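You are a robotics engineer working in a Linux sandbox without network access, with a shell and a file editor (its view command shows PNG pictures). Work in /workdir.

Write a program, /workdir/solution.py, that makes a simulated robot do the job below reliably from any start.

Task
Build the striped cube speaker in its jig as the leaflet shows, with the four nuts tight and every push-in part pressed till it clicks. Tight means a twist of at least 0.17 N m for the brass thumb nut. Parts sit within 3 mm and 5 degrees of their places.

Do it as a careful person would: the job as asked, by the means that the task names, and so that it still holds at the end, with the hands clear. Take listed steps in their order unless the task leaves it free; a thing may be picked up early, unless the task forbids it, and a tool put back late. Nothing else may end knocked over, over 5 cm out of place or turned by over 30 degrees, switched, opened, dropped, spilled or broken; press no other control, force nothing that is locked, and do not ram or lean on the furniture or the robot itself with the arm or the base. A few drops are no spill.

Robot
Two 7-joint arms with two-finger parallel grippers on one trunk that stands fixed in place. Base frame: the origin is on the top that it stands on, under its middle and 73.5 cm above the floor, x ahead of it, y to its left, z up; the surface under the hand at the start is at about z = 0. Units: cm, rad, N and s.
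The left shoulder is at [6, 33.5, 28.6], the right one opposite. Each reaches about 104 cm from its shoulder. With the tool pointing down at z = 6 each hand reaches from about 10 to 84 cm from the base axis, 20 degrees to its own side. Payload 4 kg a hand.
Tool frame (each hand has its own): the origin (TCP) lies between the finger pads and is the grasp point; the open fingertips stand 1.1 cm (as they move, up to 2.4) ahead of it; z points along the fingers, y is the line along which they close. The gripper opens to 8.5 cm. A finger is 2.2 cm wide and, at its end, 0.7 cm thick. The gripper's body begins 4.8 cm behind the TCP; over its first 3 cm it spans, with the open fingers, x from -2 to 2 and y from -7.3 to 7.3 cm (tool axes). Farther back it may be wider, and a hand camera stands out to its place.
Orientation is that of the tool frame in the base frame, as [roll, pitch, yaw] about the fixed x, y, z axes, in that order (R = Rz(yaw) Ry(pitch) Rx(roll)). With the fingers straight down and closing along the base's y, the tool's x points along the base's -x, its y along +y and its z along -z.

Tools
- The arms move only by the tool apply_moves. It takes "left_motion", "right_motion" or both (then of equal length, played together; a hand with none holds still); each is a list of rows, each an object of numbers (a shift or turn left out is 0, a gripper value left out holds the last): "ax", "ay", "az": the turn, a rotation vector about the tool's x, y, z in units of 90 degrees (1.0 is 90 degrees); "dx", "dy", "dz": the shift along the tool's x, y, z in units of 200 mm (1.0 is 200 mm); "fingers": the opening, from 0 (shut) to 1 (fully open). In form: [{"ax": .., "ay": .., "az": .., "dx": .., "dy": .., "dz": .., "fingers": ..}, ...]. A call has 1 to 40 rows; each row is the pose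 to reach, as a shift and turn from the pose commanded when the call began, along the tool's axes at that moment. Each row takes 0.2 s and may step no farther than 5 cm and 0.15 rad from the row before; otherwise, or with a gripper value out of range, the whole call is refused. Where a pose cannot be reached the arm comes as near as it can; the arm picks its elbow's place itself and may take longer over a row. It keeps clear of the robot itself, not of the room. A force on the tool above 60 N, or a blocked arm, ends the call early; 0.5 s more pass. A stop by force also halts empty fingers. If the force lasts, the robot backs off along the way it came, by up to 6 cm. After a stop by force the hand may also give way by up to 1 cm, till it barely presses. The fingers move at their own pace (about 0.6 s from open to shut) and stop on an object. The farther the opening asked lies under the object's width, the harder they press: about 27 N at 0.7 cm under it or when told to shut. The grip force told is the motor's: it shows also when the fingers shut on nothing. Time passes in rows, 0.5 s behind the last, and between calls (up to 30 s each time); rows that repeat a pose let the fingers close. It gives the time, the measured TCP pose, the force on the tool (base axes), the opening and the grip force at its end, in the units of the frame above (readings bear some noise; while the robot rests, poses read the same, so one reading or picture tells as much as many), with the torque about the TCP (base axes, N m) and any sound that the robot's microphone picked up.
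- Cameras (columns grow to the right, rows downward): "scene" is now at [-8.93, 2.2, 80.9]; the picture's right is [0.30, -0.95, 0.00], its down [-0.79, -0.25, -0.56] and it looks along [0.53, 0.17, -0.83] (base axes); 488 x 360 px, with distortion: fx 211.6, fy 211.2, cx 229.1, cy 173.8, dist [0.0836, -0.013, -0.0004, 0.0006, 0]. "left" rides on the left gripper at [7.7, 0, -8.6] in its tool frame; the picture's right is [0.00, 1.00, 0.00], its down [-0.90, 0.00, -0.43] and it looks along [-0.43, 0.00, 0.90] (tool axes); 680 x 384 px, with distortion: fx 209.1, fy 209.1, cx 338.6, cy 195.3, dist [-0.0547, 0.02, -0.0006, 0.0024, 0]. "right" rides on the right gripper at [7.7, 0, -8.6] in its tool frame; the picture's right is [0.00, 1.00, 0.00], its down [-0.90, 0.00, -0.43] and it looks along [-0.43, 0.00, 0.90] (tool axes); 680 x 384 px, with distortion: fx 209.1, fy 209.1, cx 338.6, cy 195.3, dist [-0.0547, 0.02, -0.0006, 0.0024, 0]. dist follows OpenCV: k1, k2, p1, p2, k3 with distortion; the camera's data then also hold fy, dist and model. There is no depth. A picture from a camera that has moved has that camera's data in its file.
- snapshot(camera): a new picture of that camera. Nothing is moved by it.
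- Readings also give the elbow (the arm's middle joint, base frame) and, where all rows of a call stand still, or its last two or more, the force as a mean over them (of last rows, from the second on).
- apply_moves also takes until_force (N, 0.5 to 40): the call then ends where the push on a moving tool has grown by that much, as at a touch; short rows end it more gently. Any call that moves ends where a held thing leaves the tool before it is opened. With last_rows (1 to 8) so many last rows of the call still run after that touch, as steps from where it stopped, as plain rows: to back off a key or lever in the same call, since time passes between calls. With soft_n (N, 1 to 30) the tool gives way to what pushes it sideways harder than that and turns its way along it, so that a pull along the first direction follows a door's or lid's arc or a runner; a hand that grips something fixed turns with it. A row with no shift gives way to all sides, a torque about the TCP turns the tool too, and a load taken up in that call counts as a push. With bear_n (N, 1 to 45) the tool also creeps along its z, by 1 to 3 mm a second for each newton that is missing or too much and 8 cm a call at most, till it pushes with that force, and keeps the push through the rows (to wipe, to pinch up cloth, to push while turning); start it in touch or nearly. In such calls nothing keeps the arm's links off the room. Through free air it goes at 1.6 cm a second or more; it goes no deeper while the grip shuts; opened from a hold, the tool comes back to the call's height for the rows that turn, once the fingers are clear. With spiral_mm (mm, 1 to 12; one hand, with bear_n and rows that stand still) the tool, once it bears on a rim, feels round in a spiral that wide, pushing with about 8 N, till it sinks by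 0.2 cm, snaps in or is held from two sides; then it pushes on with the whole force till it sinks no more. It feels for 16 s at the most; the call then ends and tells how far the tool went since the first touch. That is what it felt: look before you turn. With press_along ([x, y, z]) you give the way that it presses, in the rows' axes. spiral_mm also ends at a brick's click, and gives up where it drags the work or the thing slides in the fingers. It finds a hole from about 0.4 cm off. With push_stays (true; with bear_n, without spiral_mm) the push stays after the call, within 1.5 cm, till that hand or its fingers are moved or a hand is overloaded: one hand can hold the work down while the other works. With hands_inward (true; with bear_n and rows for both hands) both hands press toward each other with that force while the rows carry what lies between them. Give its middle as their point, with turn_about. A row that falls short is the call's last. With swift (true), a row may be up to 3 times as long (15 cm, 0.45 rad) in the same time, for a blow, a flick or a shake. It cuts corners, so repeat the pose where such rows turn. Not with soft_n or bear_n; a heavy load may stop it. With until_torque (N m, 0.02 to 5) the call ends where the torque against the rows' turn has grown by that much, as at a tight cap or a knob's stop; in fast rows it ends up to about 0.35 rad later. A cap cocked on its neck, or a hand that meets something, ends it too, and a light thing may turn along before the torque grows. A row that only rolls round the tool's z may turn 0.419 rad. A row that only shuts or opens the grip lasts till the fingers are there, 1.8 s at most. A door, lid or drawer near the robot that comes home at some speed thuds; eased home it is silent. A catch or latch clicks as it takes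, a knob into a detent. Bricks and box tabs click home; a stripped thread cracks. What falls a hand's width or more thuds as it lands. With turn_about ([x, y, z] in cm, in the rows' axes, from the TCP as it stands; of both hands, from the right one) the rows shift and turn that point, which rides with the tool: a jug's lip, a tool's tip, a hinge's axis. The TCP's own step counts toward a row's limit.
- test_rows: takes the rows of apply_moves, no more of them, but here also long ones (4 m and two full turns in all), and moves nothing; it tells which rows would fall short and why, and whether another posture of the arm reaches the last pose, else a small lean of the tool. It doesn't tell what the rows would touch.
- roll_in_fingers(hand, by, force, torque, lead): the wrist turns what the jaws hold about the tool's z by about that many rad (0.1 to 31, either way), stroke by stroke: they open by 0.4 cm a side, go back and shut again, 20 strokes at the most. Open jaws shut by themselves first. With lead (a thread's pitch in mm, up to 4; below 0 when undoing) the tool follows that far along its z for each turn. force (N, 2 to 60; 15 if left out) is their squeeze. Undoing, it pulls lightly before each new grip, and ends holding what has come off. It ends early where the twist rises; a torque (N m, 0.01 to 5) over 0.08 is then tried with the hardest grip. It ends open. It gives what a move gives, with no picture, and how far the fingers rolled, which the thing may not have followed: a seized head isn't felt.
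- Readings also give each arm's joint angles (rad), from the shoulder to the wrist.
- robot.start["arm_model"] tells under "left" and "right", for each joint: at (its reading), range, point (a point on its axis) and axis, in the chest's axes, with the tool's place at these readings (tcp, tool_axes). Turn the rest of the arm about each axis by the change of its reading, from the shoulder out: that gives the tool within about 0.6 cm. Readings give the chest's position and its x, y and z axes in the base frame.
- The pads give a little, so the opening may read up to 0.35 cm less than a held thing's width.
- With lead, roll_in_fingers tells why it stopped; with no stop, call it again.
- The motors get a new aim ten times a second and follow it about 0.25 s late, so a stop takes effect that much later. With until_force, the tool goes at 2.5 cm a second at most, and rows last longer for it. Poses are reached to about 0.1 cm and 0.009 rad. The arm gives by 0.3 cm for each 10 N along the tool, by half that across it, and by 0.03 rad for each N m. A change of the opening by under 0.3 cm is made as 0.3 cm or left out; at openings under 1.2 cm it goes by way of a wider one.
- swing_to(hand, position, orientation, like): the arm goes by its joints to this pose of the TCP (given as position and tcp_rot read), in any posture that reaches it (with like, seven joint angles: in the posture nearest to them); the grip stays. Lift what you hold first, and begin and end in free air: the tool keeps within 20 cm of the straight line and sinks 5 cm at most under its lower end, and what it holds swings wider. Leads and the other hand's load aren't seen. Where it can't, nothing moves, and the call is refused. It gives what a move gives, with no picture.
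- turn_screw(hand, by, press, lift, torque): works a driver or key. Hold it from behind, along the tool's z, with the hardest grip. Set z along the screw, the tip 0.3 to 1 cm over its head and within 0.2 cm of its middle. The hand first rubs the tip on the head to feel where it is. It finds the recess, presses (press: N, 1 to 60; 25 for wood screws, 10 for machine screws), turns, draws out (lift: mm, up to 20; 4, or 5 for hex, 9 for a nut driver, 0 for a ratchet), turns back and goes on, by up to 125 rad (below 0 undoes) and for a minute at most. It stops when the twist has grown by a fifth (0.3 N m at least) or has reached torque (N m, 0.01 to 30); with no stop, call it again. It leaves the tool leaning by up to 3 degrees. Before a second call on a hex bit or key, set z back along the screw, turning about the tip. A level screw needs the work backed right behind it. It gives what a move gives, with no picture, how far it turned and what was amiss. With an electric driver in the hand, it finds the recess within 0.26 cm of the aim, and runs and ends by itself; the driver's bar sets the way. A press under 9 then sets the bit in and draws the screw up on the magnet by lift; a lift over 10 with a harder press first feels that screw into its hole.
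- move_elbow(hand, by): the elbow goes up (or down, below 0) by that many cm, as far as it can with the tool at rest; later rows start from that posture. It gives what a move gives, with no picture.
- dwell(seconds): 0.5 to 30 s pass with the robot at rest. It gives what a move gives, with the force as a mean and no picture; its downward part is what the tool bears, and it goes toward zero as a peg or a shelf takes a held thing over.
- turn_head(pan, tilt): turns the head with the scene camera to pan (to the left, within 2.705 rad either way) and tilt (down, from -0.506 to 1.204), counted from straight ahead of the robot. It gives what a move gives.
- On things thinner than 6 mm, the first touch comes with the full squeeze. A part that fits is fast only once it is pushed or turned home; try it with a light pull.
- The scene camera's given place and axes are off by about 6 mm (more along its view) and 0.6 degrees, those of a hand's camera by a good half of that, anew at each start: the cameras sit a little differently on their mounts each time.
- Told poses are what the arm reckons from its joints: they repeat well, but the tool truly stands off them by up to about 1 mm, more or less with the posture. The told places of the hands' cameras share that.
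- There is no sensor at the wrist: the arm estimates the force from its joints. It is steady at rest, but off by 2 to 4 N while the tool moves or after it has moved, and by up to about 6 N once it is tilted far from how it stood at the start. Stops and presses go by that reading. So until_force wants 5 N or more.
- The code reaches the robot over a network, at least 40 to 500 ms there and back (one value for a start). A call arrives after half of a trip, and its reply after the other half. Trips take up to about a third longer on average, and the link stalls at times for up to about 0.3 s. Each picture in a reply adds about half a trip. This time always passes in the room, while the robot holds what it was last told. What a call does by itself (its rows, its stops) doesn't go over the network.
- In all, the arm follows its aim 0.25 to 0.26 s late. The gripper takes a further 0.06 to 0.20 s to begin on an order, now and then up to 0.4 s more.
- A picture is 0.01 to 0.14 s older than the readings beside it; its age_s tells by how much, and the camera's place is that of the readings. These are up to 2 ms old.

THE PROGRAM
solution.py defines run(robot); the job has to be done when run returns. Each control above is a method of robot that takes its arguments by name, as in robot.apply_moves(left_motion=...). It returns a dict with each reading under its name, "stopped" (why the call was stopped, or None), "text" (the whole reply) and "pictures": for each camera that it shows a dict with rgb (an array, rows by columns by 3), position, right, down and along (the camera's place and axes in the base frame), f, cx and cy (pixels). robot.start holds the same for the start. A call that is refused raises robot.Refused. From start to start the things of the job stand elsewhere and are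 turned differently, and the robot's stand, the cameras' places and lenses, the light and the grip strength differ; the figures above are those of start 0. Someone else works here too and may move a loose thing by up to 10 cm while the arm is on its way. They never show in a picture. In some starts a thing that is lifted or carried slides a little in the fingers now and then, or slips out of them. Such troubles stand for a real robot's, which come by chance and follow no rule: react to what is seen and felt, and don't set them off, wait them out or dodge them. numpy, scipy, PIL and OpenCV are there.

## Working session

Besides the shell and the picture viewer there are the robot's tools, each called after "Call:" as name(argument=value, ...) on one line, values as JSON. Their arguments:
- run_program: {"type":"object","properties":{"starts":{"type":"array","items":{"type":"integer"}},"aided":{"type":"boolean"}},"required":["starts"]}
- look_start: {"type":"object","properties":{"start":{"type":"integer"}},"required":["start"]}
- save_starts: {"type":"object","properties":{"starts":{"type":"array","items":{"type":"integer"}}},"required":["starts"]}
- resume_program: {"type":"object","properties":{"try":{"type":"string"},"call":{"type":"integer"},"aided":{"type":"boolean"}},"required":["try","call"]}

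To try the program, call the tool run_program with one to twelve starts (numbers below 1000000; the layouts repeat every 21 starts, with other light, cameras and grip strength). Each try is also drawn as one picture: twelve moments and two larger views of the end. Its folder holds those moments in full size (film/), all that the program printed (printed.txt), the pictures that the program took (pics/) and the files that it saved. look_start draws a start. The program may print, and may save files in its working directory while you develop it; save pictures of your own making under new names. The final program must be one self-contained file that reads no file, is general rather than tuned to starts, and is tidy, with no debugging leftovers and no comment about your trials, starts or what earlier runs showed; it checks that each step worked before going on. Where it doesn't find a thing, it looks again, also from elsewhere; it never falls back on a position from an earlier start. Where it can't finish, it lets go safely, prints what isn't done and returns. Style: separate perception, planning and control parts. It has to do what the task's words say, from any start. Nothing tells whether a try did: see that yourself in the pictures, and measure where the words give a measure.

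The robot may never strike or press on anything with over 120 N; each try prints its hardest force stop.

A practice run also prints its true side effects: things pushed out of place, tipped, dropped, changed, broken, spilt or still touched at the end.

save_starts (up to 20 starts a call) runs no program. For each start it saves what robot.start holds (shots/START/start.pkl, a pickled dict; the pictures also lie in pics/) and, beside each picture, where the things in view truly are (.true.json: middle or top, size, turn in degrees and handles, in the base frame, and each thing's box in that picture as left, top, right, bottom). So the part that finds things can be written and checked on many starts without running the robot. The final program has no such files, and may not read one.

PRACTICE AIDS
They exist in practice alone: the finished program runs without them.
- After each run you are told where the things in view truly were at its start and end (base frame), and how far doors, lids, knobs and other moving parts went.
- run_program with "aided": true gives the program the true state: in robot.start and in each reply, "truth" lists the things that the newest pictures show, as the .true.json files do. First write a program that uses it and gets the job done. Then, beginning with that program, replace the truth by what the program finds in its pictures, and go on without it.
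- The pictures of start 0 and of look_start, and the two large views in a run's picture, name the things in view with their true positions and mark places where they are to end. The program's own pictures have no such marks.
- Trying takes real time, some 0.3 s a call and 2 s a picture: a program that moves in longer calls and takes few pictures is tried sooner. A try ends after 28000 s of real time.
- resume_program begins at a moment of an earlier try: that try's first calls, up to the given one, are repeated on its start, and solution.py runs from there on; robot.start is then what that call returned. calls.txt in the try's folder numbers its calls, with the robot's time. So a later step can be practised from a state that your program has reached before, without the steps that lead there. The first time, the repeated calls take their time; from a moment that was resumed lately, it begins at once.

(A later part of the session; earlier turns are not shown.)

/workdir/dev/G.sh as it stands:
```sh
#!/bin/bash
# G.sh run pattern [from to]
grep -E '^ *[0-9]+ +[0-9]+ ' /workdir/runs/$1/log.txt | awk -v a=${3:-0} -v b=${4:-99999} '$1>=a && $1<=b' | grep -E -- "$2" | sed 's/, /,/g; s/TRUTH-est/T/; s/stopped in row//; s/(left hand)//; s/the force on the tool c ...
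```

```bash
cd /workdir; cat src/70_hand.py src/80_job.py
```

```text
# ======================================================================================
# Control: looking, taking, putting, pressing and turning, each checked by sight and touch.
# ======================================================================================

LOOK_BACK = 6.5  # how far the hand stands back from a grasp to look at the part
FELT_SQUEEZE = 0.95  # holds the soft damper without crushing it
NUT_OPENING = NUT.width + 0.8
CLICKS, POPS = ("snap", "click"), ("pop",)
STROKE_YAW, STROKE, TEST_STROKE = -1.3, 2.7, 1.2
TIGHT = 0.2  # N m


class Handler:
    """The left arm at work on the scene.  held: the part in the fingers; grasp: the tool's pose in its frame."""

    def __init__(self, robot, scene):
        self.robot, self.scene = robot, scene
        self.arm = Arm(robot, "left")
        self.held = self.grasp = None
        self.surveys = 0

    def look(self):
        picture = self.robot.snapshot(camera="left")["pictures"]["left"]
        return View(self.scene.camera, picture, self.arm.pose, self.arm.opening)

    def unwind(self):
        """Turns the wrist back, with the arm stretched out high over the bench."""
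        for way in route(self.arm.pose, OUTSTRETCHED, self.arm.opening, self.scene.obstacles()):
            self.arm.play(sample_way(way))
        self.arm.swing(OUTSTRETCHED, posture(OUTSTRETCHED))
        dbg('UNWOUND', self.arm.reading('joint angles'))  #dbg

    def travel(self, goal, opening=None, leeway=0.5):
        load = None
        if self.arm.wound_up and not self.held:
            self.unwind()
        if self.held:
            outline = self.held.kind.outline[::3]
            load = apply(inverse(self.grasp), np.vstack([outline, outline + self.held.kind.height * UP]))
        widest = max(self.arm.opening, opening or 0)
        self.arm.follow(route(self.arm.pose, goal, widest, self.scene.obstacles(), load), opening, leeway=leeway)
        self.check_hold()

    def look_from(self, viewpoints, open_wide=False):
        views = []
        for tool in viewpoints:
            self.travel(tool, leeway=7)
            if open_wide and self.arm.opening < FULL_OPENING - 0.5:
                self.arm.set_fingers(FULL_OPENING)
            views.append(self.look())
        return views

    def survey(self):
        self.surveys += 1
        return self.look_from(survey_viewpoints(self.surveys - 1), open_wide=True)

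    def search(self, kind, expected):
        """Looks for a lost part round its expected place, then all over the bench; at each likely place from close by."""
        scene, views, tried, found = self.scene, [], [], []
        for whole_bench in (False, True):
            views += self.survey() if whole_bench else self.look_from(viewpoints_round(expected), open_wide=True)
            standing = [part for part in scene.discover(views) if part.kind is kind]
            scene.forget(*standing)
            guesses = likely_places(kind, views, scene.known, expected)
            for guess in standing + (guesses[:4] if whole_bench else guesses[:2] + [Fallen(kind, expected)]):
                if all(norm(guess.centre - place) > 2 for place in tried):
                    tried.append(guess.centre)
                    close = self.look_from(viewpoints_close(guess, scene.obstacles()))
                    part = close and make_out(Fallen(kind, guess.pose), close, scene.known, expected)
                    if part and (part.score > PLAIN_EVIDENCE or guess in standing or gap_between(part.pose, expected) < 1):
                        return scene.loose.insert(0, part)
                    found += [part] if part else []
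        scene.loose[:0] = sorted(found, key=lambda part: part.score)[-1:] or standing

    @property
    def held_width(self):
        return grip_width(self.held.kind, self.grasp)

    def check_hold(self):
        if self.held and not self.arm.grips(self.held_width):
            raise Setback("it slipped out of the fingers")

    def take(self, part, grasp):
        """Looks at the part from close by, grips it, measures how it sits in the fingers, and lifts it."""
        kind, scene, width = part.kind, self.scene, grip_width(part.kind, grasp)
        self.travel(within_reach(part.pose @ grasp @ pose_of((0, 0, -LOOK_BACK))), width + PICK_SLACK)
        if not (isinstance(part, Fallen) or scene.confirm(part, [self.look()])):
            raise Setback("it isn't where it was")
        tool = part.pose @ grasp
        if clearance(tool, width + PICK_SLACK, scene.obstacles(part)) < 0:
            raise Setback("something lies in the way of the fingers")
        self.arm.move_straight(tool @ pose_of((0, 0, -min(kind.height + 0.8, 4.5))))
        scene.forget(part)
        if self.arm.feel(tool) and norm((self.arm.pose - tool)[:3, 3]) > 0.4:
            raise Setback("the fingers met something on their way down")
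        self.arm.set_fingers(width - FELT_SQUEEZE if kind is FELT else 0)
        view = self.look()
        gripped = as_gripped(part, grasp, view)
        if not (gripped and self.arm.grips(width)):
            self.arm.set_fingers(max(self.arm.opening, width) + PICK_SLACK)
            raise Setback("the fingers didn't close on it")
        self.held, self.grasp = gripped, inverse(gripped.pose) @ view.tool
        self.arm.rise(1.5)
        self.check_hold()

    def measure_hold(self):
        """Where the held part is now, by a new picture."""
        view = self.look()
        expected = Part(self.held.kind, view.tool @ inverse(self.grasp))
        seen = track(expected, view)
        d = inverse(expected.pose) @ seen.pose  #dbg
        dbg('hold', 'moved', d[:3, 3], turn_of(d) * 100, 'agree', agreement(expected, [view]), agreement(seen, [view]), truth_of(seen))  #dbg
        if agreement(seen, [view]) < (0.35 if seen.kind.hole else 0.15):
            raise Setback("it doesn't sit in the fingers as it should")
        self.held, self.grasp = seen, inverse(seen.pose) @ view.tool
        return view

    def line_up(self, goal):
        """Brings the held part to this pose, by looking and correcting."""
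        for _ in range(3):
            view = self.measure_hold()
            sideways, upward, tilt = misfit(self.held, goal)
            dbg('  misfit', sideways, upward, tilt)  #dbg
            if sideways < 0.07 and upward > -0.2 and tilt < 0.02:
                return
            self.arm.move_straight(goal @ self.grasp @ inverse(view.tool) @ self.arm.pose, row_shift=SLOW)
            self.check_hold()

    @property
    def held_pose(self):
        return self.arm.pose @ inverse(self.grasp)

    def height_over(self, pose):
        return self.held_pose[2, 3] - pose[2, 3]

    def lower_to(self, pose, beyond=0.0):
        """Feels straight down till the held part is level with this pose; tells how high it stayed."""
        self.arm.feel(shifted(self.arm.pose, -(self.height_over(pose) + beyond) * UP))
        self.check_hold()
        return self.height_over(pose)

    def release(self, slack=RELEASE_SLACK):
        """Opens the fingers; gives the part as it was left."""
        part, width, self.held = self.held.at(self.held_pose), self.held_width, None
        self.arm.set_fingers(max(self.arm.opening, width) + slack)
        return part

    def let_go(self, slack=RELEASE_SLACK):
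        part = self.release(slack)
        self.arm.draw_back(min(part.kind.height + 0.6, 3))
        return part

    def put_down(self, pose):
        """Sets the held part down outside the jig.  One that had fallen or is set down aslant has to be found anew."""
        self.travel(shifted(pose, 1.2 * UP) @ self.grasp)
        self.lower_to(pose, beyond=0.15)
        part = self.let_go(PICK_SLACK)
        if not isinstance(part, Fallen) and tilt_of(pose) < 0.01:
            self.scene.loose.insert(0, part.at(flat_pose(*part.pose[:2, 3], pose[2, 3], yaw_of(part.pose))))

    def press_on(self, part, forces=(15, 25, 35, 45)):
        """Presses on top of a part, harder and harder; True once it clicks."""
        tool = plan_press(part, self.scene.obstacles(part))
        if tool is None:
            return False
        self.travel(shifted(tool, 1.3 * UP), part.kind.tender)
        since = len(self.arm.sounds)
        self.arm.feel(shifted(tool, -0.3 * UP))
        for force in forces:
            if not self.arm.heard(CLICKS, since):
                self.arm.bear_down(force)
                dbg('  press', force, self.arm.pose[2, 3] - tool[2, 3], self.arm.sounds[since:])  #dbg
        self.arm.draw_back(tool[2, 3] + 1.4 - self.arm.pose[2, 3])
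        return self.arm.heard(CLICKS, since)

    def centre_on(self, nut):
        if gap_between(self.arm.pose, nut.pose) > 0.15:
            self.arm.move_straight(shifted(self.arm.pose, (*(nut.pose - self.arm.pose)[:2, 3], 0)), row_shift=SLOW)

    def stroke(self, nut, angle, **options):
        """Winds the open fingers back, shuts them on the nut and turns it; True if that was stopped."""
        if self.arm.squeezing and gap_between(self.arm.pose, nut.pose) > 0.15:
            self.arm.set_fingers(NUT_OPENING)
        self.centre_on(nut)
        turned = (STROKE_YAW - yaw_and_lean(self.arm.pose)[0] + 1) % (2 * PI) - 1
        self.arm.roll(-turned, NUT_OPENING)
        self.centre_on(nut)
        stopped = self.arm.roll(angle, 0, **options)
        dbg('  stroke', angle, bool(stopped), truth_of(Part(NUT, shifted(self.arm.pose, -2.76 * UP))))  #dbg
        return bool(stopped)

    def tighten(self, nut, free_strokes):
        """Turns a started nut down till twice in a row it resists with the full twist; True if it did."""
        place = nut.pose[:3, 3] + (0.3 + tip_reach(NUT.width)) * UP
        if gap_between(self.arm.pose, nut.pose) > 0.5 or self.arm.pose[2, 3] > place[2] + 2:
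            self.travel(tool_pose(place + 1.5 * UP, STROKE_YAW), NUT_OPENING)
        self.arm.feel(tool_pose(place, yaw_and_lean(self.arm.pose)[0]))
        resisted = 0
        for count in range(free_strokes + 12):
            if count >= free_strokes:
                resisted = resisted + 1 if self.stroke(nut, TEST_STROKE, until_torque=TIGHT) else 0
            if resisted < 2:
                self.stroke(nut, STROKE)
            if resisted == 2 or not self.arm.grips(NUT.width):
                break
        tight = resisted == 2 and self.arm.grips(NUT.width)
        self.arm.set_fingers(NUT_OPENING)
        self.arm.draw_back(1.6)
        return tight
# ======================================================================================
# The job: the leaflet's steps, one after another.
# ======================================================================================

ATTEMPTS = 8
PARKED = tool_pose((35, -35, 42), PI / 2), (0, -0.05, 0, 1.55, 0, 1.65, -1.5)
NUDGES = [(0, 0, 0)] + [(0.14 * np.cos(angle), 0.14 * np.sin(angle), 0) for angle in np.array([0, 3, 1, 4, 2, 5]) * PI / 3]
FREE_STROKES = 13  # a started nut runs about this far before it bears on the plate
FAULTS = {"laid": "it doesn't sit right", "pushed": "it didn't click", "screwed": "it didn't get tight"}


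class Builder(Handler):
    """Of the step in hand it keeps: the part once it has been left in the jig (placed), where that part
    was taken from (origin) or lost (lost_at), and how many sounds had been heard before (since)."""

    def __init__(self, robot):
        super().__init__(robot, Scene())
        self.other_arm = Arm(robot, "right")
        self.placed = self.origin = self.lost_at = None
        self.since = 0

    def prepare(self):
        """Clears the right arm away and surveys the bench."""
        self.other_arm.rise(PARKED[0][2, 3] - self.other_arm.pose[2, 3], ROW_SHIFT)
        self.other_arm.swing(*PARKED)
        first = survey_viewpoints(0)[0]
        self.arm.swing(first, posture(first))
        views = self.survey()
        if not self.scene.calibrate(views):
            views += self.survey()
            if not self.scene.calibrate(views):
                raise Setback("the jig wasn't found")
        self.scene.discover(views)
        if any(map(self.scene.missing, KIT)):
            dbg('second survey', [k.name for k in KIT if self.scene.missing(k)])  #dbg
            self.scene.discover(self.survey())
        dbg('survey', [k.name for k in KIT if self.scene.missing(k)], (self.scene.camera.in_tool - CAMERA_IN_TOOL)[:3, 3], [(p.kind.name, p.pose[:2, 3].round(1).tolist()) for p in self.scene.built + self.scene.loose])  #dbg

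    def find(self, kind):
        """The loose part of this kind that was lost or set down last, or else one that lies well within reach."""
        scene = self.scene
        if scene.missing(kind) and (self.lost_at is not None or not scene.lying(kind)):
            self.search(kind, scene.host.pose if self.lost_at is None else self.lost_at)
        if not scene.lying(kind):
            raise Setback("it wasn't found")
        if self.lost_at is not None and not scene.missing(kind):
            return scene.lying(kind)[0]
        return min(scene.lying(kind), key=lambda part: max(0, abs(gap_between(part.pose, pose_of(SHOULDER)) - 48) - 18))

    def pick(self, part, grasp):
        self.origin = self.lost_at = part.pose
        self.take(part, grasp)

    def place(self, step):
        """Brings a part for this step into its seat, by way of the table if it can't be gripped for that as it lies."""
        scene = self.scene
        for _ in range(6):
            part, seat = self.find(step.kind), scene.seat(step)
            if has_dropped_in(part, seat, step.entry):
                self.placed = Part(part.kind, flat_pose(*part.pose[:2, 3], seat[2, 3], yaw_of(part.spun_towards(seat).pose)))
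                return scene.forget(part)
            transfer = None if isinstance(part, Fallen) else plan_transfer(part, seat, scene.obstacles(part))
            if transfer:
                dbg('transfer', part.kind.name, part.pose[:2, 3], 'merit', transfer.merit, 'drop', transfer.goal[2, 3] - seat[2, 3], 'turn', yaw_of(transfer.goal), 'at', transfer.grasp[:3, 3])  #dbg
                self.pick(part, transfer.grasp)
                return self.insert(step, transfer.goal)
            part, staging = plan_clearing(scene, part, seat)
            if not staging:
                break
            dbg('staging', part.kind.name, part.pose[:3, 3], round(np.degrees(tilt_of(part.pose))), '->', staging.goal[:3, 3], round(np.degrees(tilt_of(staging.goal))), staging.merit)  #dbg
            self.pick(part, staging.grasp)
            self.put_down(staging.goal)
            self.lost_at = staging.goal
            if part.kind is not step.kind and scene.missing(part.kind):
                self.search(part.kind, staging.goal)
        scene.forget(*scene.lying(step.kind))
        raise Setback("no way to grip it was found")

    def insert(self, step, goal):
        """Brings the held part into its seat and leaves it there."""
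        seat = self.scene.seat(step)
        if step.fixing == "screwed":
            goal = goal @ flat_pose(0, 0, 0, STROKE_YAW - yaw_and_lean(goal @ self.grasp)[0])
        hover = shifted(goal, (seat[2, 3] + step.entry + 0.4 - goal[2, 3]) * UP)
        self.travel(shifted(hover, 0.4 * UP) @ self.grasp)
        self.line_up(hover)
        gap = self.lower_to(goal, beyond=0.0 if step.kind.hole else 0.3)
        dbg('  lowered', step.kind.name, gap, self.arm.sounds[-1:])  #dbg
        if step.kind.hole:
            self.thread_on_rods(goal, hover, gap)
        elif step.fixing == "screwed":
            self.start_nut(goal, gap > step.entry - 0.08)
        else:
            self.push_in(step, goal, gap > step.entry - 0.12)

    def thread_on_rods(self, goal, hover, gap):
        for nudge in NUDGES:
            if gap < 0.4:
                self.placed = self.let_go()
                return
            self.arm.move_straight(shifted(hover, nudge) @ self.grasp, row_shift=SLOW)
            self.line_up(shifted(hover, nudge))
            gap = self.lower_to(goal)
            dbg('  nudged', nudge, gap)  #dbg
        raise Setback("it caught on the rods")

    def start_nut(self, goal, on_rim):
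        if on_rim:
            self.arm.bear_down(8, spiral_mm=2.5)
            dbg('  spiral', self.height_over(goal), self.arm.reply['stopped'])  #dbg
        start = self.held_pose
        self.arm.bear_down(6, [start @ flat_pose(0, 0, 0, -turn) @ self.grasp for turn in np.linspace(0, STROKE, 21)])
        dbg('  started', self.height_over(goal), self.arm.reply['stopped'], truth_of(Part(NUT, self.held_pose)))  #dbg
        self.placed = Part(NUT, flat_pose(*self.release(0.8).pose[:2, 3], goal[2, 3]))

    def push_in(self, step, goal, on_rim):
        force = 20 if step.fixing == "pushed" else 8
        if on_rim and not self.clicked:
            self.arm.bear_down(force, spiral_mm=3)
            dbg('  spiral', self.height_over(goal), self.arm.reply['stopped'], self.arm.sounds[-1:])  #dbg
            if self.height_over(goal) > max(step.entry - 0.1, 0.45) and not self.clicked:
                raise Setback("it didn't find its way into its seat")
        elif step.fixing == "pushed" and not self.clicked:
            self.arm.bear_down(force)
            dbg('  bear', self.height_over(goal), self.arm.sounds[-1:])  #dbg
        self.placed = Part(self.let_go().kind, goal)

    @property
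    def clicked(self):
        return self.arm.heard(CLICKS, self.since)

    def make_fast(self, step):
        """True if the placed part has clicked home or has been felt to be tight."""
        if step.fixing == "screwed":
            return self.tighten(self.placed, FREE_STROKES)
        return step.fixing == "pushed" and (self.clicked or self.press_on(self.placed))

    def inspect(self, step, aside):
        """Looks at the jig; gives the placed part as it is seen there, or None."""
        scene, kind, seat = self.scene, step.kind, self.scene.seat(step)
        views = self.look_from(viewpoints_round(scene.host.pose, aside))
        level = flat_pose(*(self.placed.pose if kind.hole else seat)[:2, 3], seat[2, 3], yaw_of(self.placed.pose))
        seen = refit(Part(kind, level), views, FREE if kind.radius > 2.7 else UPRIGHT)
        dbg('inspect', kind.name, (seen.pose - seat)[:3, 3], tilt_of(seen.pose), 'agree', agreement(seen, views), colour_share(seen, views), truth_of(seen))  #dbg
        if kind.hole:
            self.placed = refit(Part(kind, level), views, LYING)
        else:
            scene.host.pose = refit(scene.host, views, LYING, (2, 1.5)).pose
        return seen if is_shown(seen, views, 0.4) and colour_share(seen, views) > 0.25 else None

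    def attempt(self, step):
        """Takes the step as far as it is still to be done, and checks it."""
        if not self.placed:
            self.place(step)
        seat, fast = self.scene.seat(step), self.make_fast(step)
        for aside in (0, 3) if step.fixing == "laid" else (0,):
            seen = self.inspect(step, aside)
            if fast or step.fixing == "laid" and seen and is_seated(seen, seat):
                return self.scene.add_built(self.placed)
            if step.fixing == "laid" and seen and not aside:
                self.press_on(seen, [10])
        if not (seen and step.fixing == "screwed"):
            self.placed, self.lost_at = None, seat
        raise Setback(FAULTS[step.fixing])

    def recover(self):
        """Leaves the hand empty and in free air."""
        if self.held and self.arm.grips(self.held_width):
            self.arm.rise(1.5)
            return self.put_down(self.origin)
        if self.held:
            self.lost_at = self.release(PICK_SLACK).pose
        elif self.arm.squeezing:
            self.arm.set_fingers(self.arm.opening + PICK_SLACK)
        self.arm.draw_back(2.5)

    def persist(self, action):
        """Tries an action again and again, putting things right in between; raises the last setback."""
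        for attempt in range(ATTEMPTS):
            try:
                if attempt:
                    self.recover()
                return action()
            except TROUBLES as setback:
                dbg('SETBACK', setback, '' if isinstance(setback, Setback) else 'CRASH ' + _tb.format_exc())  #dbg
                if attempt == ATTEMPTS - 1:
                    raise

    def press_sprung_parts(self, since):
        """If a pushed part was heard to spring out, presses on them in turn till one clicks home."""
        pushed = [step.kind for step in LEAFLET if step.fixing == "pushed"]
        if self.arm.heard(POPS, since):
            any(self.press_on(part, (15, 25, 32)) for part in self.scene.built[::-1] if part.kind in pushed)

    def go_round_nuts(self):
        """Each nut that is tightened eases the others, so all are tried once more."""
        for nut in self.scene.built:
            if nut.kind is NUT and not self.tighten(nut, 0):
                raise Setback("a nut didn't get tight")

    def carry_out(self, step):
        self.placed, self.origin, self.lost_at, self.since = None, None, None, len(self.arm.sounds)
        self.persist(lambda: self.attempt(step))
        self.persist(lambda: self.press_sprung_parts(self.since))
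        if step.kind is NUT and not self.scene.unbuilt(NUT):
            self.persist(self.go_round_nuts)

    def stand_clear(self):
        if self.held or self.arm.squeezing:
            self.recover()
        self.travel(viewpoint(40, 26, 30, -PI / 2))


def run(robot):
    builder, done = Builder(robot), 0
    try:
        builder.persist(builder.prepare)
        for step in LEAFLET:
            builder.carry_out(step)
            done += 1
    except TROUBLES as setback:
        print(f"Stopped at the {LEAFLET[done].kind.name}: {setback}.")
        print("Not done:", ", ".join(step.kind.name for step in LEAFLET[done:]))
    try:
        builder.persist(builder.stand_clear)
    except TROUBLES as setback:
        print(f"The hand couldn't be drawn clear: {setback}.")
```

```bash
cd /workdir; cat src/36_search.py src/40_scene.py src/54_righting.py
```

```text
# ======================================================================================
# Perception: finding a part that has been dropped, however it lies.
# ======================================================================================

BENCH = np.array([(TABLE_X[0], 2.0, 0.0), (TABLE_X[1], 40.0, 19.0)])
PLAIN_EVIDENCE = 45  # a part with this score is beyond doubt


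def colour_map(view, kind, known):
    """For each pixel: how much it speaks for a lost part of this kind, and up to what height it is taken."""
    colour = np.max([likeness(view.tone, tone) for tone in kind.tones], 0).astype(np.float32)
    cover, alike = np.full(colour.shape, -1, np.float32), np.zeros(colour.shape, np.uint8)
    for top, part in sorted(((part.hull[:, 2].max(), part) for part in known), key=lambda pair: pair[0]):
        mask = view.silhouette(part) > 0
        cover[mask], alike[mask] = top, not set(kind.tones).isdisjoint(part.kind.tones)
    colour[cv2.dilate(alike, np.ones((3, 3), np.uint8)) > 0] *= 0.6
    return colour, cover


def overlaps(part, known):
    """Whether most of the part would lie within one of the known parts."""
    def share_in(other):
        local = apply(inverse(other.pose) @ part.pose, part.kind.bulk)
        return np.mean((outline_distance(other.kind, local) < 0) & (norm(local[:, :2], 1) >= other.kind.hole)
                       & (local[:, 2] > 0) & (local[:, 2] < other.kind.height))
    return any(share_in(other) > 0.5 for other in known)


class ColourVolume:
    """For each point in a box, the share of the views that show one of a kind's colours there;
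    0 where a part of that kind would have nothing to lie on."""

    def __init__(self, kind, views, known, box, cell):
        self.kind, self.low, self.cell = kind, box[0], cell
        axes = [np.arange(low, high, cell) for low, high in box.T]
        points = corners(*axes).reshape(len(axes[0]), -1, 3)
        hits = seen = 0
        for view in views:
            pixels, (colour, cover) = view.project(points), colour_map(view, kind, known)
            clear = view.shows(pixels) & (points[..., 2] > view.sample(cover, pixels, cv2.INTER_NEAREST))
            hits, seen = hits + clear * view.sample(colour, pixels), seen + clear
        self.share = (hits / np.maximum(seen, 2)).reshape([len(axis) for axis in axes]) ** 2
        tops, ground = np.vstack([part.top for part in known]), np.zeros(self.share.shape[:2])
        cells = np.clip((tops[:, :2] - self.low[:2]) // cell, 0, np.array(ground.shape) - 1).astype(int)
        np.maximum.at(ground, tuple(cells.T), tops[:, 2])
        size = 2 * np.hypot(kind.radius, kind.height / 2)
        self.share *= axes[2] < maximum_filter(ground, int(1.5 * size / cell))[..., None] + size

    def filling(self, turns, places, body):
        """How well the body's points are filled with colour, for each turn and place of its middle."""
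        cells = np.rint((body @ turns.transpose(0, 2, 1) + places[:, None] - self.low) / self.cell).astype(int)
        inside = ((cells >= 0) & (cells < self.share.shape)).all(-1)
        return (self.share.take(np.ravel_multi_index(cells.T, self.share.shape, mode="clip").T) * inside).mean(1)

    def best_poses(self, count=3000):
        """Throws the part into the coloured space many times, and jiggles each throw till it fits.  The best come first."""
        kind, rng = self.kind, np.random.default_rng(0)
        body, halo = rng.permutation(kind.bulk - kind.middle), rng.permutation(kind.halo - kind.middle)

        def merit(turns, places, size):
            return self.filling(turns, places, body[:size]) - self.filling(turns, places, halo[:size])

        tips = rng.normal(size=(count, 3)) * (1, 1, 0) * rng.choice((0, 0.3, 2), (count, 1))
        turns = (Rotation.from_rotvec(rng.uniform(-PI, PI, (count, 1)) * UP) * Rotation.from_rotvec(tips)).as_matrix()
        odds = np.maximum(self.share - uniform_filter(self.share, int(6 / self.cell)), 1e-4).ravel() ** 3
        cells = np.transpose(np.unravel_index(rng.choice(len(odds), count, p=odds / odds.sum()), self.share.shape))
        places = self.low + self.cell * cells - (turns @ rng.choice(body, count)[..., None])[..., 0]
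        for size, kept in ((60, count // 3), (150, count // 8), (300, count // 8)):
            scores = merit(turns, places, size)
            for _ in range(30):
                step = rng.choice((0.03, 0.1, 0.3), (len(turns), 1))
                new_turns = Rotation.from_rotvec(step * rng.normal(size=places.shape)).as_matrix() @ turns
                new_places = places + step * max(0.7 * kind.radius, 1) * rng.normal(size=places.shape)
                new_scores = merit(new_turns, new_places, size)
                better = new_scores > scores
                turns[better], places[better], scores[better] = new_turns[better], new_places[better], new_scores[better]
            order = np.argsort(-scores)[:kept]
            turns, places, scores = turns[order], places[order], scores[order]
        return [Fallen(kind, pose_of(place, Rotation.from_matrix(turn).as_rotvec()) @ pose_of(-kind.middle), score)
                for turn, place, score in zip(turns, places, scores)]


def distinct(parts, count, gap):
    """The first parts that stand out from all before them by this much."""
    kept = []
    for part in parts:
        if len(kept) < count and all(norm(part.hull[:, None] - other.hull, 2).min(1).max() > gap for other in kept):
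            kept.append(part)
    return kept


def look_alikes(part):
    """The part in all poses that have much the same outline."""
    kind = part.kind
    rolls = np.arange(0, 2 * PI, 2 * PI if kind.reversible else PI / 2 if kind.period == PI else PI)
    spins = np.arange(4 if kind is FRONT else 1) * PI / 2
    return [part.turned((0, roll, 0)).turned((0, 0, spin)) for roll in rolls for spin in spins]


def at_rest(part, known):
    """The part laid on its nearest face, on the table or on a plate under it."""
    floors = [0.0]
    for plate in known:
        local = apply(inverse(plate.pose), part.centre)
        if (plate.kind in PLATES and local[2] > plate.kind.height and outline_distance(plate.kind, local) < 0
                and norm(local[:2]) + part.kind.radius > plate.kind.hole):
            floors.append(plate.pose[2, 3] + plate.kind.height)
    return part.at(shifted(settled(part.kind, part.pose), max(floors) * UP))


def edge_evidence(part, views):
    """Each edge point of the part counts for it where the pictures have a clear edge there, and else against it."""
    total = 0.0
    for view in views:
        _, pixels, normals = visible_edges(view, part)
        if len(pixels):
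            sides = view.sample(view.rgb, np.array([pixels + 0.6 * normals, pixels - 0.6 * normals]))
            slope = norm(sides[0] - sides[1], 1)
            on_edge = np.exp(-np.nan_to_num(edge_offsets(view, pixels, normals, 1.5), nan=9) ** 2)
            total += np.sum(on_edge * slope / (slope + 15) - 0.25)
    return total


def likely_places(kind, views, known, expected):
    """Where on the whole bench the views have the kind's colours in its shape; the likeliest first."""
    guesses = distinct(ColourVolume(kind, views, known, BENCH, 0.4).best_poses(), 7, kind.radius + 2)
    guesses = [guess for guess in guesses if guess.score > (0.15 if kind.hole else 0.45) and not overlaps(guess, known)]
    return sorted(guesses, key=lambda guess: 0.005 * gap_between(guess.pose, expected) - guess.score)


def make_out(guess, views, known, expected):
    """The part near this guess, in the pose that agrees best with the views, and with that as its score; or None.
    The two ends of a part on its side look much alike, so there the expected pose has a say."""
    kind = guess.kind
    box = np.clip(guess.centre + np.array([[-1], [1]]) * (kind.radius + kind.height / 2 + 2.5), *BENCH)
    poses = ColourVolume(kind, views, known, box, 0.3 if kind.hole else 0.15).best_poses()
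    options = [guess] + distinct(poses, 7, 0.3 + 0.12 * kind.radius)
    options += [Fallen(kind, pose_of(poses[0].centre - kind.middle))] * (not kind.period)
    options = [option for part in options for option in look_alikes(part)]
    leaning = [refit(option, views, TUMBLED) for option in options]
    resting = [refit(at_rest(option, known), views, LYING) for option in options + leaning]
    resting.append(refit(Fallen(kind, expected), views, UPRIGHT))
    for option in leaning + resting:
        as_expected = option.pose[:2, 2] @ expected[:2, 2] > 0.6
        option.score = edge_evidence(option, views) * (0.8 if option in leaning else 1) * (1.3 if as_expected else 1)
    best = max(leaning + resting, key=lambda option: option.score)
    dbg('made out', kind.name, best.centre, 'tilt', round(np.degrees(tilt_of(best.pose))), 'fill', poses[0].score, 'ev', best.score, 'agree', agreement(best, views), truth_of(best))  #dbg
    coloured = poses[0].score > (0.12 if kind.hole else 0.3) or colour_share(best, views) > 0.4
    if not coloured or best.score < 20 or agreement(best, views) < 0.5 or overlaps(best, known):
        return None
    upright = best.turned((0, PI, 0)) if kind.reversible and tilt_of(best.pose) > PI / 2 else best
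    pose = upright.spun_towards(expected).pose
    if tilt_of(pose) < (0.03 if kind.hole else 0.08):
        return Part(kind, flat_pose(*pose[:3, 3], yaw_of(pose)), best.score)
    return Fallen(kind, pose, best.score)
# ======================================================================================
# Perception: what is known of the bench.
# ======================================================================================


class Scene:
    """built: the parts in the jig, from the base up.  loose: the others, the latest finds first."""

    def __init__(self):
        self.camera = Camera()
        self.built, self.loose = [], []

    @property
    def host(self):
        """The topmost plate in the jig, from which the next seat is measured."""
        return [part for part in self.built if part.kind in PLATES][-1]

    def seat(self, step):
        return self.host.pose @ pose_of(step.spot)

    @property
    def known(self):
        return self.built + self.loose

    def obstacles(self, without=None):
        return np.vstack([np.zeros((0, 3))] + [part.top for part in self.known if part is not without])

    def unbuilt(self, kind):
        return KIT[kind] - sum(part.kind is kind for part in self.built)

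    def lying(self, kind):
        return [part for part in self.loose if part.kind is kind]

    def missing(self, kind):
        return max(self.unbuilt(kind) - len(self.lying(kind)), 0)

    def forget(self, *parts):
        self.loose = [part for part in self.loose if part not in parts]

    def add_built(self, part):
        self.built.append(part)
        if not self.unbuilt(part.kind):
            self.forget(*self.lying(part.kind))

    def calibrate(self, views):
        """Finds the base and the plates, and fits the camera's mount to them.  False without a base."""
        self.camera.in_tool = mean_pose([inverse(view.reading) @ view.told for view in views])
        top_view, plates = TopView(views), []
        for kind in PLATES:
            plates += top_view.find(kind, KIT[kind], least=0.08)
            top_view.taken = plates
        if len(plates) < 3 or plates[0].kind is not BASE:
            return False
        fit_poses(plates, views, reaches=(8, 6, 4, 3), mount_slack=LOOSE_MOUNT)
        plates = [part for part in plates if refine_lying(part, views) > 0.4 or part.kind is BASE]
        fit_poses(plates, views, reaches=(2, 1.5), mount_slack=LOOSE_MOUNT)
        self.built, self.loose = plates[:1], plates[1:]
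        return agreement(self.host, views) > 0.4

    def discover(self, views, kinds=KIT, around=None, span=14):
        """Looks for the parts of these kinds that stand on the table and whose places aren't known; gives the finds."""
        region = (TABLE_X, TABLE_Y)
        if around is not None:
            region = [np.clip(np.clip(middle, *limits) + np.array([-span, span]), *limits)
                      for middle, limits in zip(around[:2, 3], np.array(region))]
        top_view, known = TopView(views, *region), self.known
        for part in known:
            top_view.set_aside(part)
        for kind in filter(self.missing, kinds):
            for part in recognise(top_view, kind, self.missing(kind)):
                self.loose.insert(0, part)
                top_view.set_aside(part)
        return [part for part in self.loose if part not in known]

    def confirm(self, part, views):
        """Refits a loose part and checks on its neighbours; looks afresh for those that have left their places."""
        trial = part.at(part.pose)
        refine_lying(trial, views, quarters=False)
        gone = [other for other in self.loose if other is not part and gap_between(other.pose, part.pose) < 16
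                and colour_share(other, views, "table") > 0.45]
        dbg("confirm", part.kind.name, agreement(trial, views), colour_share(trial, views, "table"))  #dbg
        if is_shown(trial, views, 0.5 if part.kind.hole else 0.25):
            part.pose = trial.pose
        else:
            gone.append(part)
        if gone:
            dbg('gone', [(p.kind.name, p.pose[:2, 3].round(1).tolist()) for p in gone], agreement(trial, views), colour_share(trial, views, "table"))  #dbg
            self.forget(*gone)
            self.discover(views, [kind for kind in KIT if any(other.kind is kind for other in gone)], part.pose)
        return part in self.loose


def is_shown(part, views, least):
    """Whether the views show nearly all of the part's edges at its pose, or some of them and not the bare table."""
    edges = agreement(part, views)
    return edges > 0.85 or edges > least and colour_share(part, views, "table") < 0.35


def as_gripped(part, grasp, view):
    """The part on which the fingers have just closed, where the view shows it; None if it isn't there."""
    between = view.tool @ inverse(grasp)
    if isinstance(part, Fallen):
        return part.at(between)
    gripped = refit(part.at(flat_pose(*between[:2, 3], part.pose[2, 3], yaw_of(between))), [view], LYING)
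    dbg('take', part.kind.name, 'off', (inverse(view.tool) @ gripped.pose - inverse(grasp))[:3, 3], 'agree', agreement(gripped, [view]), colour_share(gripped, [view], "table"), 'w', view.opening, truth_of(gripped))  #dbg
    return gripped if is_shown(gripped, [view], 0.2) else None


def track(part, view):
    """The held part where the view shows it: where it was expected, unless it fits clearly better after a slide."""
    if part.kind.hole:
        slid = [part.at(shifted(part.pose, -slide * UP)) for slide in np.arange(0, 1.3, 0.2)]
        stayed = refit(part, [view], FREE, (1.5,))
        options = [refit(part, [view], FREE)] + [refit(start, [view], FREE, (3, 2, 1.5)) for start in slid]
    else:
        stayed, options = part, [refit(part, [view], SLIDING)]
    moved = max(options, key=lambda option: agreement(option, [view]))
    gain = agreement(moved, [view]) - agreement(stayed, [view])
    return moved if gain > (0.08 if part.kind.hole else 0.2) else stayed


def misfit(part, seat):
    """How far the part is from its seat: sideways, upward and in tilt."""
    local = inverse(seat) @ part.pose
    spots = np.array([(x, y, 0) for x, y in ROD_SPOTS]) if part.kind.hole else part.kind.outline * bool(part.kind.period)
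    return norm((apply(local, spots) - spots)[:, :2], 1).max(), local[2, 3], tilt_of(local)


def has_dropped_in(part, seat, entry):
    """Whether the part lies squarely over its seat, below the height at which it enters it."""
    sideways, upward, tilt = misfit(part.spun_towards(seat), seat)
    return sideways < 0.35 and upward < entry - 0.1 and tilt < 0.15


def is_seated(part, seat):
    sideways, upward, tilt = misfit(part, seat)
    return sideways < 0.35 and upward < (0.25 if part.kind.radius > 2.7 else 0.45) and tilt < 0.06
# ======================================================================================
# Planning: how to stand a fallen part up again, by a quarter turn at a time.
# ======================================================================================

STEEPEST = 1.05  # lean of the hand
NOTCH = PI / 16
ATTITUDES = np.array([tool_pose((0, 0, 0), 0, lean) for lean in
                      [(k * NOTCH, 0) for k in range(-4, 6)] + [(0, k * NOTCH) for k in (-4, -2, 2, 4)]])
SAFE_TILT = 0.42  # as a share of the slope at which a part tips over
HIGHEST_DROP = 0.5
ROOMY = 0.45


def holds(kind):
    """Frames at the points where the fingers can meet the part; they close along y."""
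    low, high = kind.solids[0][:, 2].min(), kind.solids[0][:, 2].max()
    by_faces = pose_of(turn=(PI / 2, 0, 0))
    if kind.hole:
        wall = pose_of((0, (kind.hole + HALF_PLATE) / 2, kind.height / 2))
        return [flat_pose(0, 0, 0, turn) @ wall @ way for turn in np.arange(4) * PI / 2 for way in (np.eye(4), by_faces)]
    if kind.period:
        frames = [flat_pose(0, 1.0 * side, (low + high) / 2, PI / 2) for side in (0, -1, 1)]
        frames += [flat_pose(0.5 * side, 0, (low + high) / 2) for side in (0, -1, 1)]
    else:
        heights = np.linspace(low, high, 3) + min(0.3, (high - low) / 9) * np.array([1, 0, -1])
        frames = [flat_pose(0, 0, z, turn) for z in heights for turn in np.arange(8) * PI / 8]
    return frames + [pose_of(kind.middle) @ by_faces] * (not kind.tender)


@lru_cache(maxsize=None)
def all_round_grasps(kind):
    """Tool poses in the part's frame from every side, and for each how much less sure it is than a full grip."""
    found, costs = [], []
    for hold in holds(kind):
        reach = tip_reach(grip_width(kind, hold))
        for angle, camera_side in corners(np.arange(32) * NOTCH, (0, PI), [0])[:, :2]:
            aim = hold @ pose_of(turn=(0, angle, 0)) @ flat_pose(0, 0, 0, camera_side)
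            nearest = apply(inverse(aim), kind.bulk)[:, 2].min()
            flat_faces = kind.period == PI or abs(hold[2, 1]) > 0.5
            depths = (0.8, 0.3, -0.4) if flat_faces and nearest < -0.9 else (0.8, 0.3)
            if nearest > -5:
                for aside, depth in corners((0, -0.6, 0.6), depths, [0])[:, :2]:
                    found.append(aim @ pose_of((aside, 0, depth - reach)))
                    costs.append(0.3 * abs(aside) + 0.6 * (0.8 - depth) + 0.15 * norm(hold[:3, 3] - kind.middle) * (not kind.hole))
    return np.array(found), np.array(costs)


def way_of_lying(kind, ups):
    """For directions of up in the part's frame: how many quarter turns from upright it comes to rest,
    and how near it is to tipping another way, from 0 to 1."""
    sideways = abs(ups[..., :2]) if kind.period else norm(ups[..., :2], -1)[..., None] * (1, 0)
    slopes = np.concatenate([sideways, abs(ups[..., 2:])], -1) / (*kind.half, kind.height / 2)
    turns = np.where(slopes.argmax(-1) < 2, 1, np.where((ups[..., 2] > 0) | kind.reversible, 0, 2))
    slopes.sort(-1)
    return turns, slopes[..., 1] / slopes[..., 2]


def hand_over(kind, grasps, ups):
    """How far the hand stands above the part's lowest point, for each grasp with its direction of up."""
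    widths = np.array([grip_width(kind, grasp) for grasp in grasps])
    lowest = np.sum(grasps[:, :3, 3] * ups, -1) - (ups @ np.vstack(kind.solids).T).min(-1)
    for width in set(widths):
        hulls = finger_hulls(width) + hand_hulls(width + PICK_SLACK)[2:]
        margins = np.concatenate([np.full(len(hull), 0.35 * (index >= 8)) for index, hull in enumerate(hulls)])
        in_tool = np.einsum("gij,...gi->...gj", grasps[widths == width, :3, :3], ups[..., widths == width, :])
        lowest[..., widths == width] += (in_tool @ np.vstack(hulls).T - margins).min(-1)
    return lowest


def easy_merit(kind, pose, grasp, obstacles):
    """As pose_merit, but below 0 where the posture is awkward or there is no room."""
    tool = pose @ grasp
    merit = pose_merit(tool, grip_width(kind, grasp) + PICK_SLACK, obstacles)
    return -9 if merit is None else merit - (not comfortable(tool))


def turnings(part, obstacles, demands):
    """Pairs of a grasp that the hand can reach and an attitude in which to set the part down, with the
    quarter turns that are then still wanting and the height of the drop; the most promising first.
    demands: pairs of the most turns that may be left and the least merit of the grasp, to be tried in order."""
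    kind, up = part.kind, part.pose[2, :3]
    grasps, costs = all_round_grasps(kind)
    leans = np.arccos(np.clip(-grasps[:, :3, 2] @ up, -1, 1))
    grasps, costs = grasps[leans < STEEPEST], (costs + 0.3 * leans)[leans < STEEPEST]
    clear = hand_over(kind, grasps, np.tile(up, (len(grasps), 1))) > 0.15
    grasps, costs = grasps[clear], costs[clear]
    ups = np.einsum("gij,aj->agi", grasps[:, :3, :3], ATTITUDES[:, 2, :3])
    turns, tilts = way_of_lying(kind, ups)
    drops = np.maximum(0.1 - hand_over(kind, grasps, ups), 0)
    costs = costs + 10 * turns + 1.5 * tilts + 1.5 * drops + 0.3 * np.arccos(-ATTITUDES[:, 2, 2:3])
    safe = np.argwhere((tilts <= SAFE_TILT) & (drops <= HIGHEST_DROP))
    safe, merits = safe[np.argsort(costs[tuple(safe.T)])], {}
    for most_turns, least in demands:
        for attitude, index in safe[turns[tuple(safe.T)] <= most_turns]:
            if index not in merits:
                merits[index] = easy_merit(kind, part.pose, grasps[index], obstacles)
            if merits[index] > least:
                yield grasps[index], ATTITUDES[attitude], turns[attitude, index], drops[attitude, index]


def on_table(kind, pose, height=0.0):
    """The pose moved up or down till the part's lowest point is at this height."""
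    return shifted(pose, (height - apply(pose, np.vstack(kind.solids))[:, 2].min()) * UP)


def settled(kind, pose):
    """The pose in which a part comes to rest when it is let go on the table."""
    up = pose[2, :3]
    if way_of_lying(kind, up)[0] != 1:
        side = up * UP
    else:
        side = up * (1, 1, 0) if not kind.period else up * np.eye(3)[(abs(up[:2]) / kind.half).argmax()]
    tip = pose_of(kind.middle, Rotation.align_vectors([up], [side])[0].as_rotvec()) @ pose_of(-kind.middle)
    return on_table(kind, pose @ tip)


def roomy_spots(kind, obstacles):
    """Open places on the table, spread apart; those with most room first."""
    spots = corners(np.arange(26, 92, 1.0), np.arange(8, min(34.1, 36.1 - kind.radius), 1.0), [0])[:, :2]
    room, kept = KDTree(obstacles[:, :2]).query(spots)[0] - max(*kind.half, kind.height / 2), []
    for index in np.argsort(-room):
        if room[index] > 1.3 and all(norm(spots[index] - spot) > np.clip(room[index], 2.9, 6) for spot in kept):
            kept.append(spots[index])
    return kept


def put_downs(kind, grasp, attitude, drop, spots, obstacles):
    """The ways to set a part down at these spots with the hand in this attitude."""
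    lying = attitude @ inverse(grasp)
    lying = on_table(kind, shifted(lying, -apply(lying, kind.middle)), drop)
    for spot in spots:
        for yaw in np.arange(0, 2 * PI, PI / 2 if kind.hole else PI / 6):
            goal = flat_pose(*spot, 0, yaw) @ lying
            merit = easy_merit(kind, goal, grasp, obstacles) if comfortable(goal @ grasp) else 0
            if merit > ROOMY:
                yield Transfer(grasp, goal, merit - 0.2 * abs(posture(goal @ grasp)[4]) - 0.003 * abs(spot[0] - 55))


def plan_righting(part, obstacles):
    """A way to set the part down on the open table, upright or else so that it can be turned further; or None."""
    kind, spots, hopeless = part.kind, roomy_spots(part.kind, obstacles), set()

    def ways(part, demands):
        for grasp, attitude, turns, drop in turnings(part, obstacles, demands):
            key = attitude.tobytes(), grip_width(kind, grasp), tuple((attitude @ inverse(grasp))[2, :3].round(1) * UP)
            if key not in hopeless:
                options = list(islice(put_downs(kind, grasp, attitude, drop, spots, obstacles), 40))
                if options:
                    yield turns, sorted(options, key=lambda option: -option.merit)
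                else:
                    hopeless.add(key)

    fewer = max(way_of_lying(kind, part.pose[2, :3])[0] - 1, 0)
    for turns, options in islice(ways(part, [(fewer, ROOMY), (fewer, 0.2), (2, ROOMY), (2, 0), (2, -0.7)]), 12):
        for option in options:
            if not turns or any(ways(Fallen(kind, settled(kind, option.goal)), [(turns - 1, ROOMY)])):
                return option
    return None


def plan_clearing(scene, part, seat):
    """Which part to move first, and how, when this one can't be gripped for its seat as it lies:
    the part itself, or else a neighbour that is in the way."""
    gaps = {other: KDTree(other.top[:, :2]).query(part.top[:, :2])[0].min() for other in scene.loose if other is not part}
    for mover in [part] + sorted((other for other in gaps if gaps[other] < 4), key=gaps.get):
        obstacles, shelves = scene.obstacles(mover), [shelf for shelf in scene.lying(BOARD) if shelf is not mover]
        staging = None if isinstance(mover, Fallen) else plan_staging(mover, seat if mover is part else None, obstacles, shelves)
        staging = staging or plan_righting(mover, obstacles)
        if staging:
            return mover, staging
    return part, None
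```

```bash
cd /workdir; ls runs/026_start74 runs/026_start74/film | head -30; W=220 dev/G.sh 026_start74 '.' 560 720 | cut -c1-200 | head -70
```

```text
runs/026_start74:
calls.txt
film
film.png
log.txt
pics
printed.txt
rec.pkl
solution.py

runs/026_start74/film:
00_0s.png
01_65s.png
02_123s.png
03_204s.png
04_321s.png
05_462s.png
06_716s.png
07_937s.png
08_1158s.png
09_1428s.png
10_1672s.png
11_1992s.png
 560 1117 # apply 3 [75.33,25.1,5.73] w 2.330 F [-1.3,-1.4,-0.3] T 0.010 
 561 1119 # apply 7 until_f=6.0 [75.38,24.94,2.96] w 2.330 F [0.1,-1.7,0.7] T 0.060 
 562 1120 # apply 1 [75.36,24.93,2.95] w 1.270 F [-0.2,-1.8,0.7] T 0.080 
 564 1122 # apply 3 [75.4,24.93,4.48] w 1.270 F [0.0,-2.6,-1.8] T 0.100 
 565 1126 # apply 21 [69.93,19.65,6.32] w 1.270 F [0.5,-0.5,-1.5] T 0.060 
 566 1128 # apply 2 [69.98,19.73,3.86] w 1.270 F [0.4,-0.8,-1.4] T 0.080 
 567 1129 # apply 4 until_f=6.0 [70.01,19.71,3.19] w 1.270 F [1.3,-0.8,-1.5] T 0.120 4 : FORCE
 568 1130 # apply 1 [70.03,19.71,3.23] w 2.330 F [1.2,-0.9,-0.7] T 0.050 
 569 1131 # apply 4 [70.01,19.69,5.75] w 2.330 F [-0.2,-0.7,0.8] T 0.050 
 569 1131 SETBACK no way to grip it was found 
 570 1133 # apply 4 [69.96,19.68,8.2] w 2.330 F [-0.2,-1.9,-1.1] T 0.000 
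 571 1135 # apply 8 [67.04,24.98,18.49] w 2.330 F [0.8,-1.5,0.1] T 0.010 
 572 1136 # apply 1 [67.04,24.95,18.48] w 8.530 F [0.4,-2.0,0.2] T 0.150 
 574 1141 # apply 20 [70.01,26.05,18.47] w 8.530 F [-0.2,-1.0,-0.2] T 0.100 
 576 1146 # apply 10 [66.24,30.25,17.47] w 8.530 F [-0.6,-1.9,0.4] T 0.090 
 578 1150 # apply 16 [73.86,30.38,17.44] w 8.530 F [-1.7,-2.0,2.0] T 0.060 
 580 1154 # apply 16 [76.33,23.07,17.39] w 8.530 F [-1.2,-0.5,1.0] T 0.090 
 582 1158 # apply 16 [70.22,18.51,17.46] w 8.530 F [0.5,-1.2,0.6] T -0.070 
 583 1158 made out birch ring [70.16,25.01,1.3] tilt 2 fill 0.697 ev 766.402 agree 0.915 T [-0.06,0.09,-0.0] yaw 90.0 tilt 3
 583 1158 staging birch ring [70.16,24.97,0.35] 2 -> [70.0,25.0,0.0] 0 0.722
 584 1165 # apply 21 [70.1,19.93,9.61] w 2.330 F [-0.5,-1.6,2.0] T 0.060 
 585 1166 # apply 1 [70.12,19.94,9.69] w 2.330 F [0.2,-0.9,1.1] T 0.050 
 586 1167 # apply 3 [70.08,19.87,5.88] w 2.330 F [-1.0,-1.0,1.7] T 0.080 
 587 1169 # apply 6 until_f=6.0 [70.22,19.72,3.33] w 2.330 F [0.4,-1.2,0.9] T 0.100 
 588 1170 # apply 1 [70.16,19.75,3.24] w 1.270 F [1.0,-1.2,0.0] T -0.010 
 590 1172 # apply 3 [70.18,19.74,4.79] w 1.270 F [-0.1,-1.4,-3.1] T 0.010 
 591 1173 # apply 6 [70.0,19.64,3.8] w 1.270 F [-0.8,-1.2,-1.5] T 0.060 
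 592 1174 # apply 3 until_f=6.0 [70.0,19.68,3.2] w 1.270 F [0.6,-1.9,1.2] T 0.020 3 : FORCE
 593 1176 # apply 1 [70.0,19.68,3.2] w 2.330 F [0.9,-2.0,1.3] T 0.030 
 594 1177 # apply 4 [70.05,19.66,5.77] w 2.330 F [-0.7,-1.0,-1.1] T -0.100 
 595 1179 # apply 9 [66.83,25.03,18.4] w 2.330 F [1.3,-2.0,0.1] T 0.010 
 596 1180 # apply 1 [66.84,25.01,18.41] w 8.530 F [1.2,-2.0,0.1] T 0.000 
 598 1185 # apply 20 [70.01,26.02,18.51] w 8.530 F [-0.4,-0.9,0.2] T 0.000 
 600 1190 # apply 10 [66.12,30.07,17.45] w 8.530 F [-0.5,-1.6,0.5] T 0.040 
 602 1192 # move_ by=30 [66.14,30.08,17.5] w 8.530 F [-0.8,-2.1,-0.3] T 0.020 
 603 1196 # apply 16 [73.83,30.17,17.39] w 8.530 F [0.3,-0.9,-0.4] T 0.040 
 605 1200 # apply 17 [76.22,22.94,17.48] w 8.530 F [0.3,0.1,1.5] T -0.050 
 607 1204 # apply 16 [70.05,18.38,17.48] w 8.530 F [0.6,-0.9,0.3] T 0.110 
 608 1204 made out birch ring [70.0,24.91,1.29] tilt 2 fill 0.680 ev 794.366 agree 0.949 T [0.0,0.09,0.01] yaw 90.0 tilt 3
 608 1204 staging birch ring [69.97,24.9,0.35] 2 -> [70.0,25.0,0.0] 0 0.729
 609 1211 # apply 21 [70.2,30.43,9.35] w 2.290 F [-0.5,-0.8,0.7] T 0.130 
 610 1212 # apply 1 [70.19,30.42,9.36] w 2.290 F [-0.6,-0.7,0.4] T 0.140 
 611 1213 # apply 3 [70.11,30.34,5.6] w 2.290 F [-1.1,-0.3,1.0] T 0.000 
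 612 1215 # apply 6 until_f=6.0 [70.14,30.28,2.86] w 2.290 F [0.0,-1.9,1.0] T 0.050 
 613 1216 # apply 1 [70.14,30.27,2.87] w 1.270 F [-0.5,-2.5,1.8] T 0.080 
 615 1218 # apply 3 [70.1,30.31,4.46] w 1.270 F [-0.3,-1.5,-0.6] T 0.090 
 616 1219 # apply 6 [70.03,30.33,3.83] w 1.270 F [0.8,-1.4,-0.2] T 0.060 
 617 1221 # apply 3 until_f=6.0 [70.07,30.3,2.85] w 1.270 F [-1.8,-0.6,0.5] T 0.140 3 : FORCE
 618 1222 # apply 1 [70.07,30.29,2.83] w 2.330 F [-1.2,-1.5,0.0] T 0.120 
 619 1223 # apply 4 [70.05,30.3,5.37] w 2.330 F [0.8,-0.5,-2.1] T 0.120 
 620 1226 # apply 9 [66.89,24.97,18.43] w 2.330 F [-0.8,0.6,-0.1] T 0.060 
 621 1227 # apply 1 [66.99,25.03,18.48] w 8.490 F [-0.9,-0.6,-0.5] T -0.050 
 623 1232 # apply 20 [70.01,26.04,18.49] w 8.490 F [1.8,-2.0,0.2] T -0.020 
 625 1237 # apply 10 [65.97,30.09,17.4] w 8.490 F [-0.2,-0.7,1.7] T 0.070 
 627 1241 # apply 16 [73.57,30.24,17.43] w 8.490 F [-1.2,-0.2,2.1] T -0.030 
 629 1244 # apply 16 [76.04,22.97,17.44] w 8.490 F [-0.2,-0.4,-0.6] T 0.100 
 631 1248 # apply 15 [69.91,18.42,17.45] w 8.490 F [1.6,-0.1,-1.4] T 0.060 
 632 1248 made out birch ring [69.9,24.9,1.28] tilt 2 fill 0.700 ev 744.825 agree 0.909 T [-0.0,0.1,0.02] yaw 90.0 tilt 3
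 632 1248 staging birch ring [69.9,24.86,0.33] 2 -> [70.0,25.0,0.0] 0 0.729
 633 1253 # apply 7 [75.27,25.27,9.47] w 2.360 F [-0.5,-1.9,0.5] T 0.080 
 634 1254 # apply 3 [75.26,25.02,5.71] w 2.360 F [-0.3,-0.7,-0.3] T 0.100 
 635 1256 # apply 7 until_f=6.0 [75.23,24.97,2.93] w 2.360 F [0.4,-1.2,1.2] T -0.040 
 636 1257 # apply 1 [75.22,24.97,2.94] w 1.270 F [0.4,-0.7,0.2] T 0.060 
 638 1258 # apply 3 [75.2,24.89,4.48] w 1.270 F [0.9,-0.6,-1.1] T 0.100 
 639 1263 # apply 21 [70.03,30.32,6.35] w 1.270 F [0.6,-1.1,-2.7] T 0.040 
 640 1264 # apply 2 [70.1,30.36,3.82] w 1.270 F [-0.6,-1.7,-2.4] T 0.070 
 641 1266 # apply 3 until_f=6.0 [70.11,30.36,2.72] w 1.330 F [-0.4,-1.6,3.4] T 0.140 
 642 1267 # apply 1 [70.07,30.4,2.72] w 2.330 F [-0.4,-0.8,-0.2] T 0.090 
 643 1268 # apply 4 [70.06,30.38,5.03] w 2.330 F [0.7,-1.1,-1.1] T 0.050 
 644 1271 # apply 9 [67.07,24.95,18.52] w 2.330 F [0.6,-1.5,-0.4] T 0.130 
```

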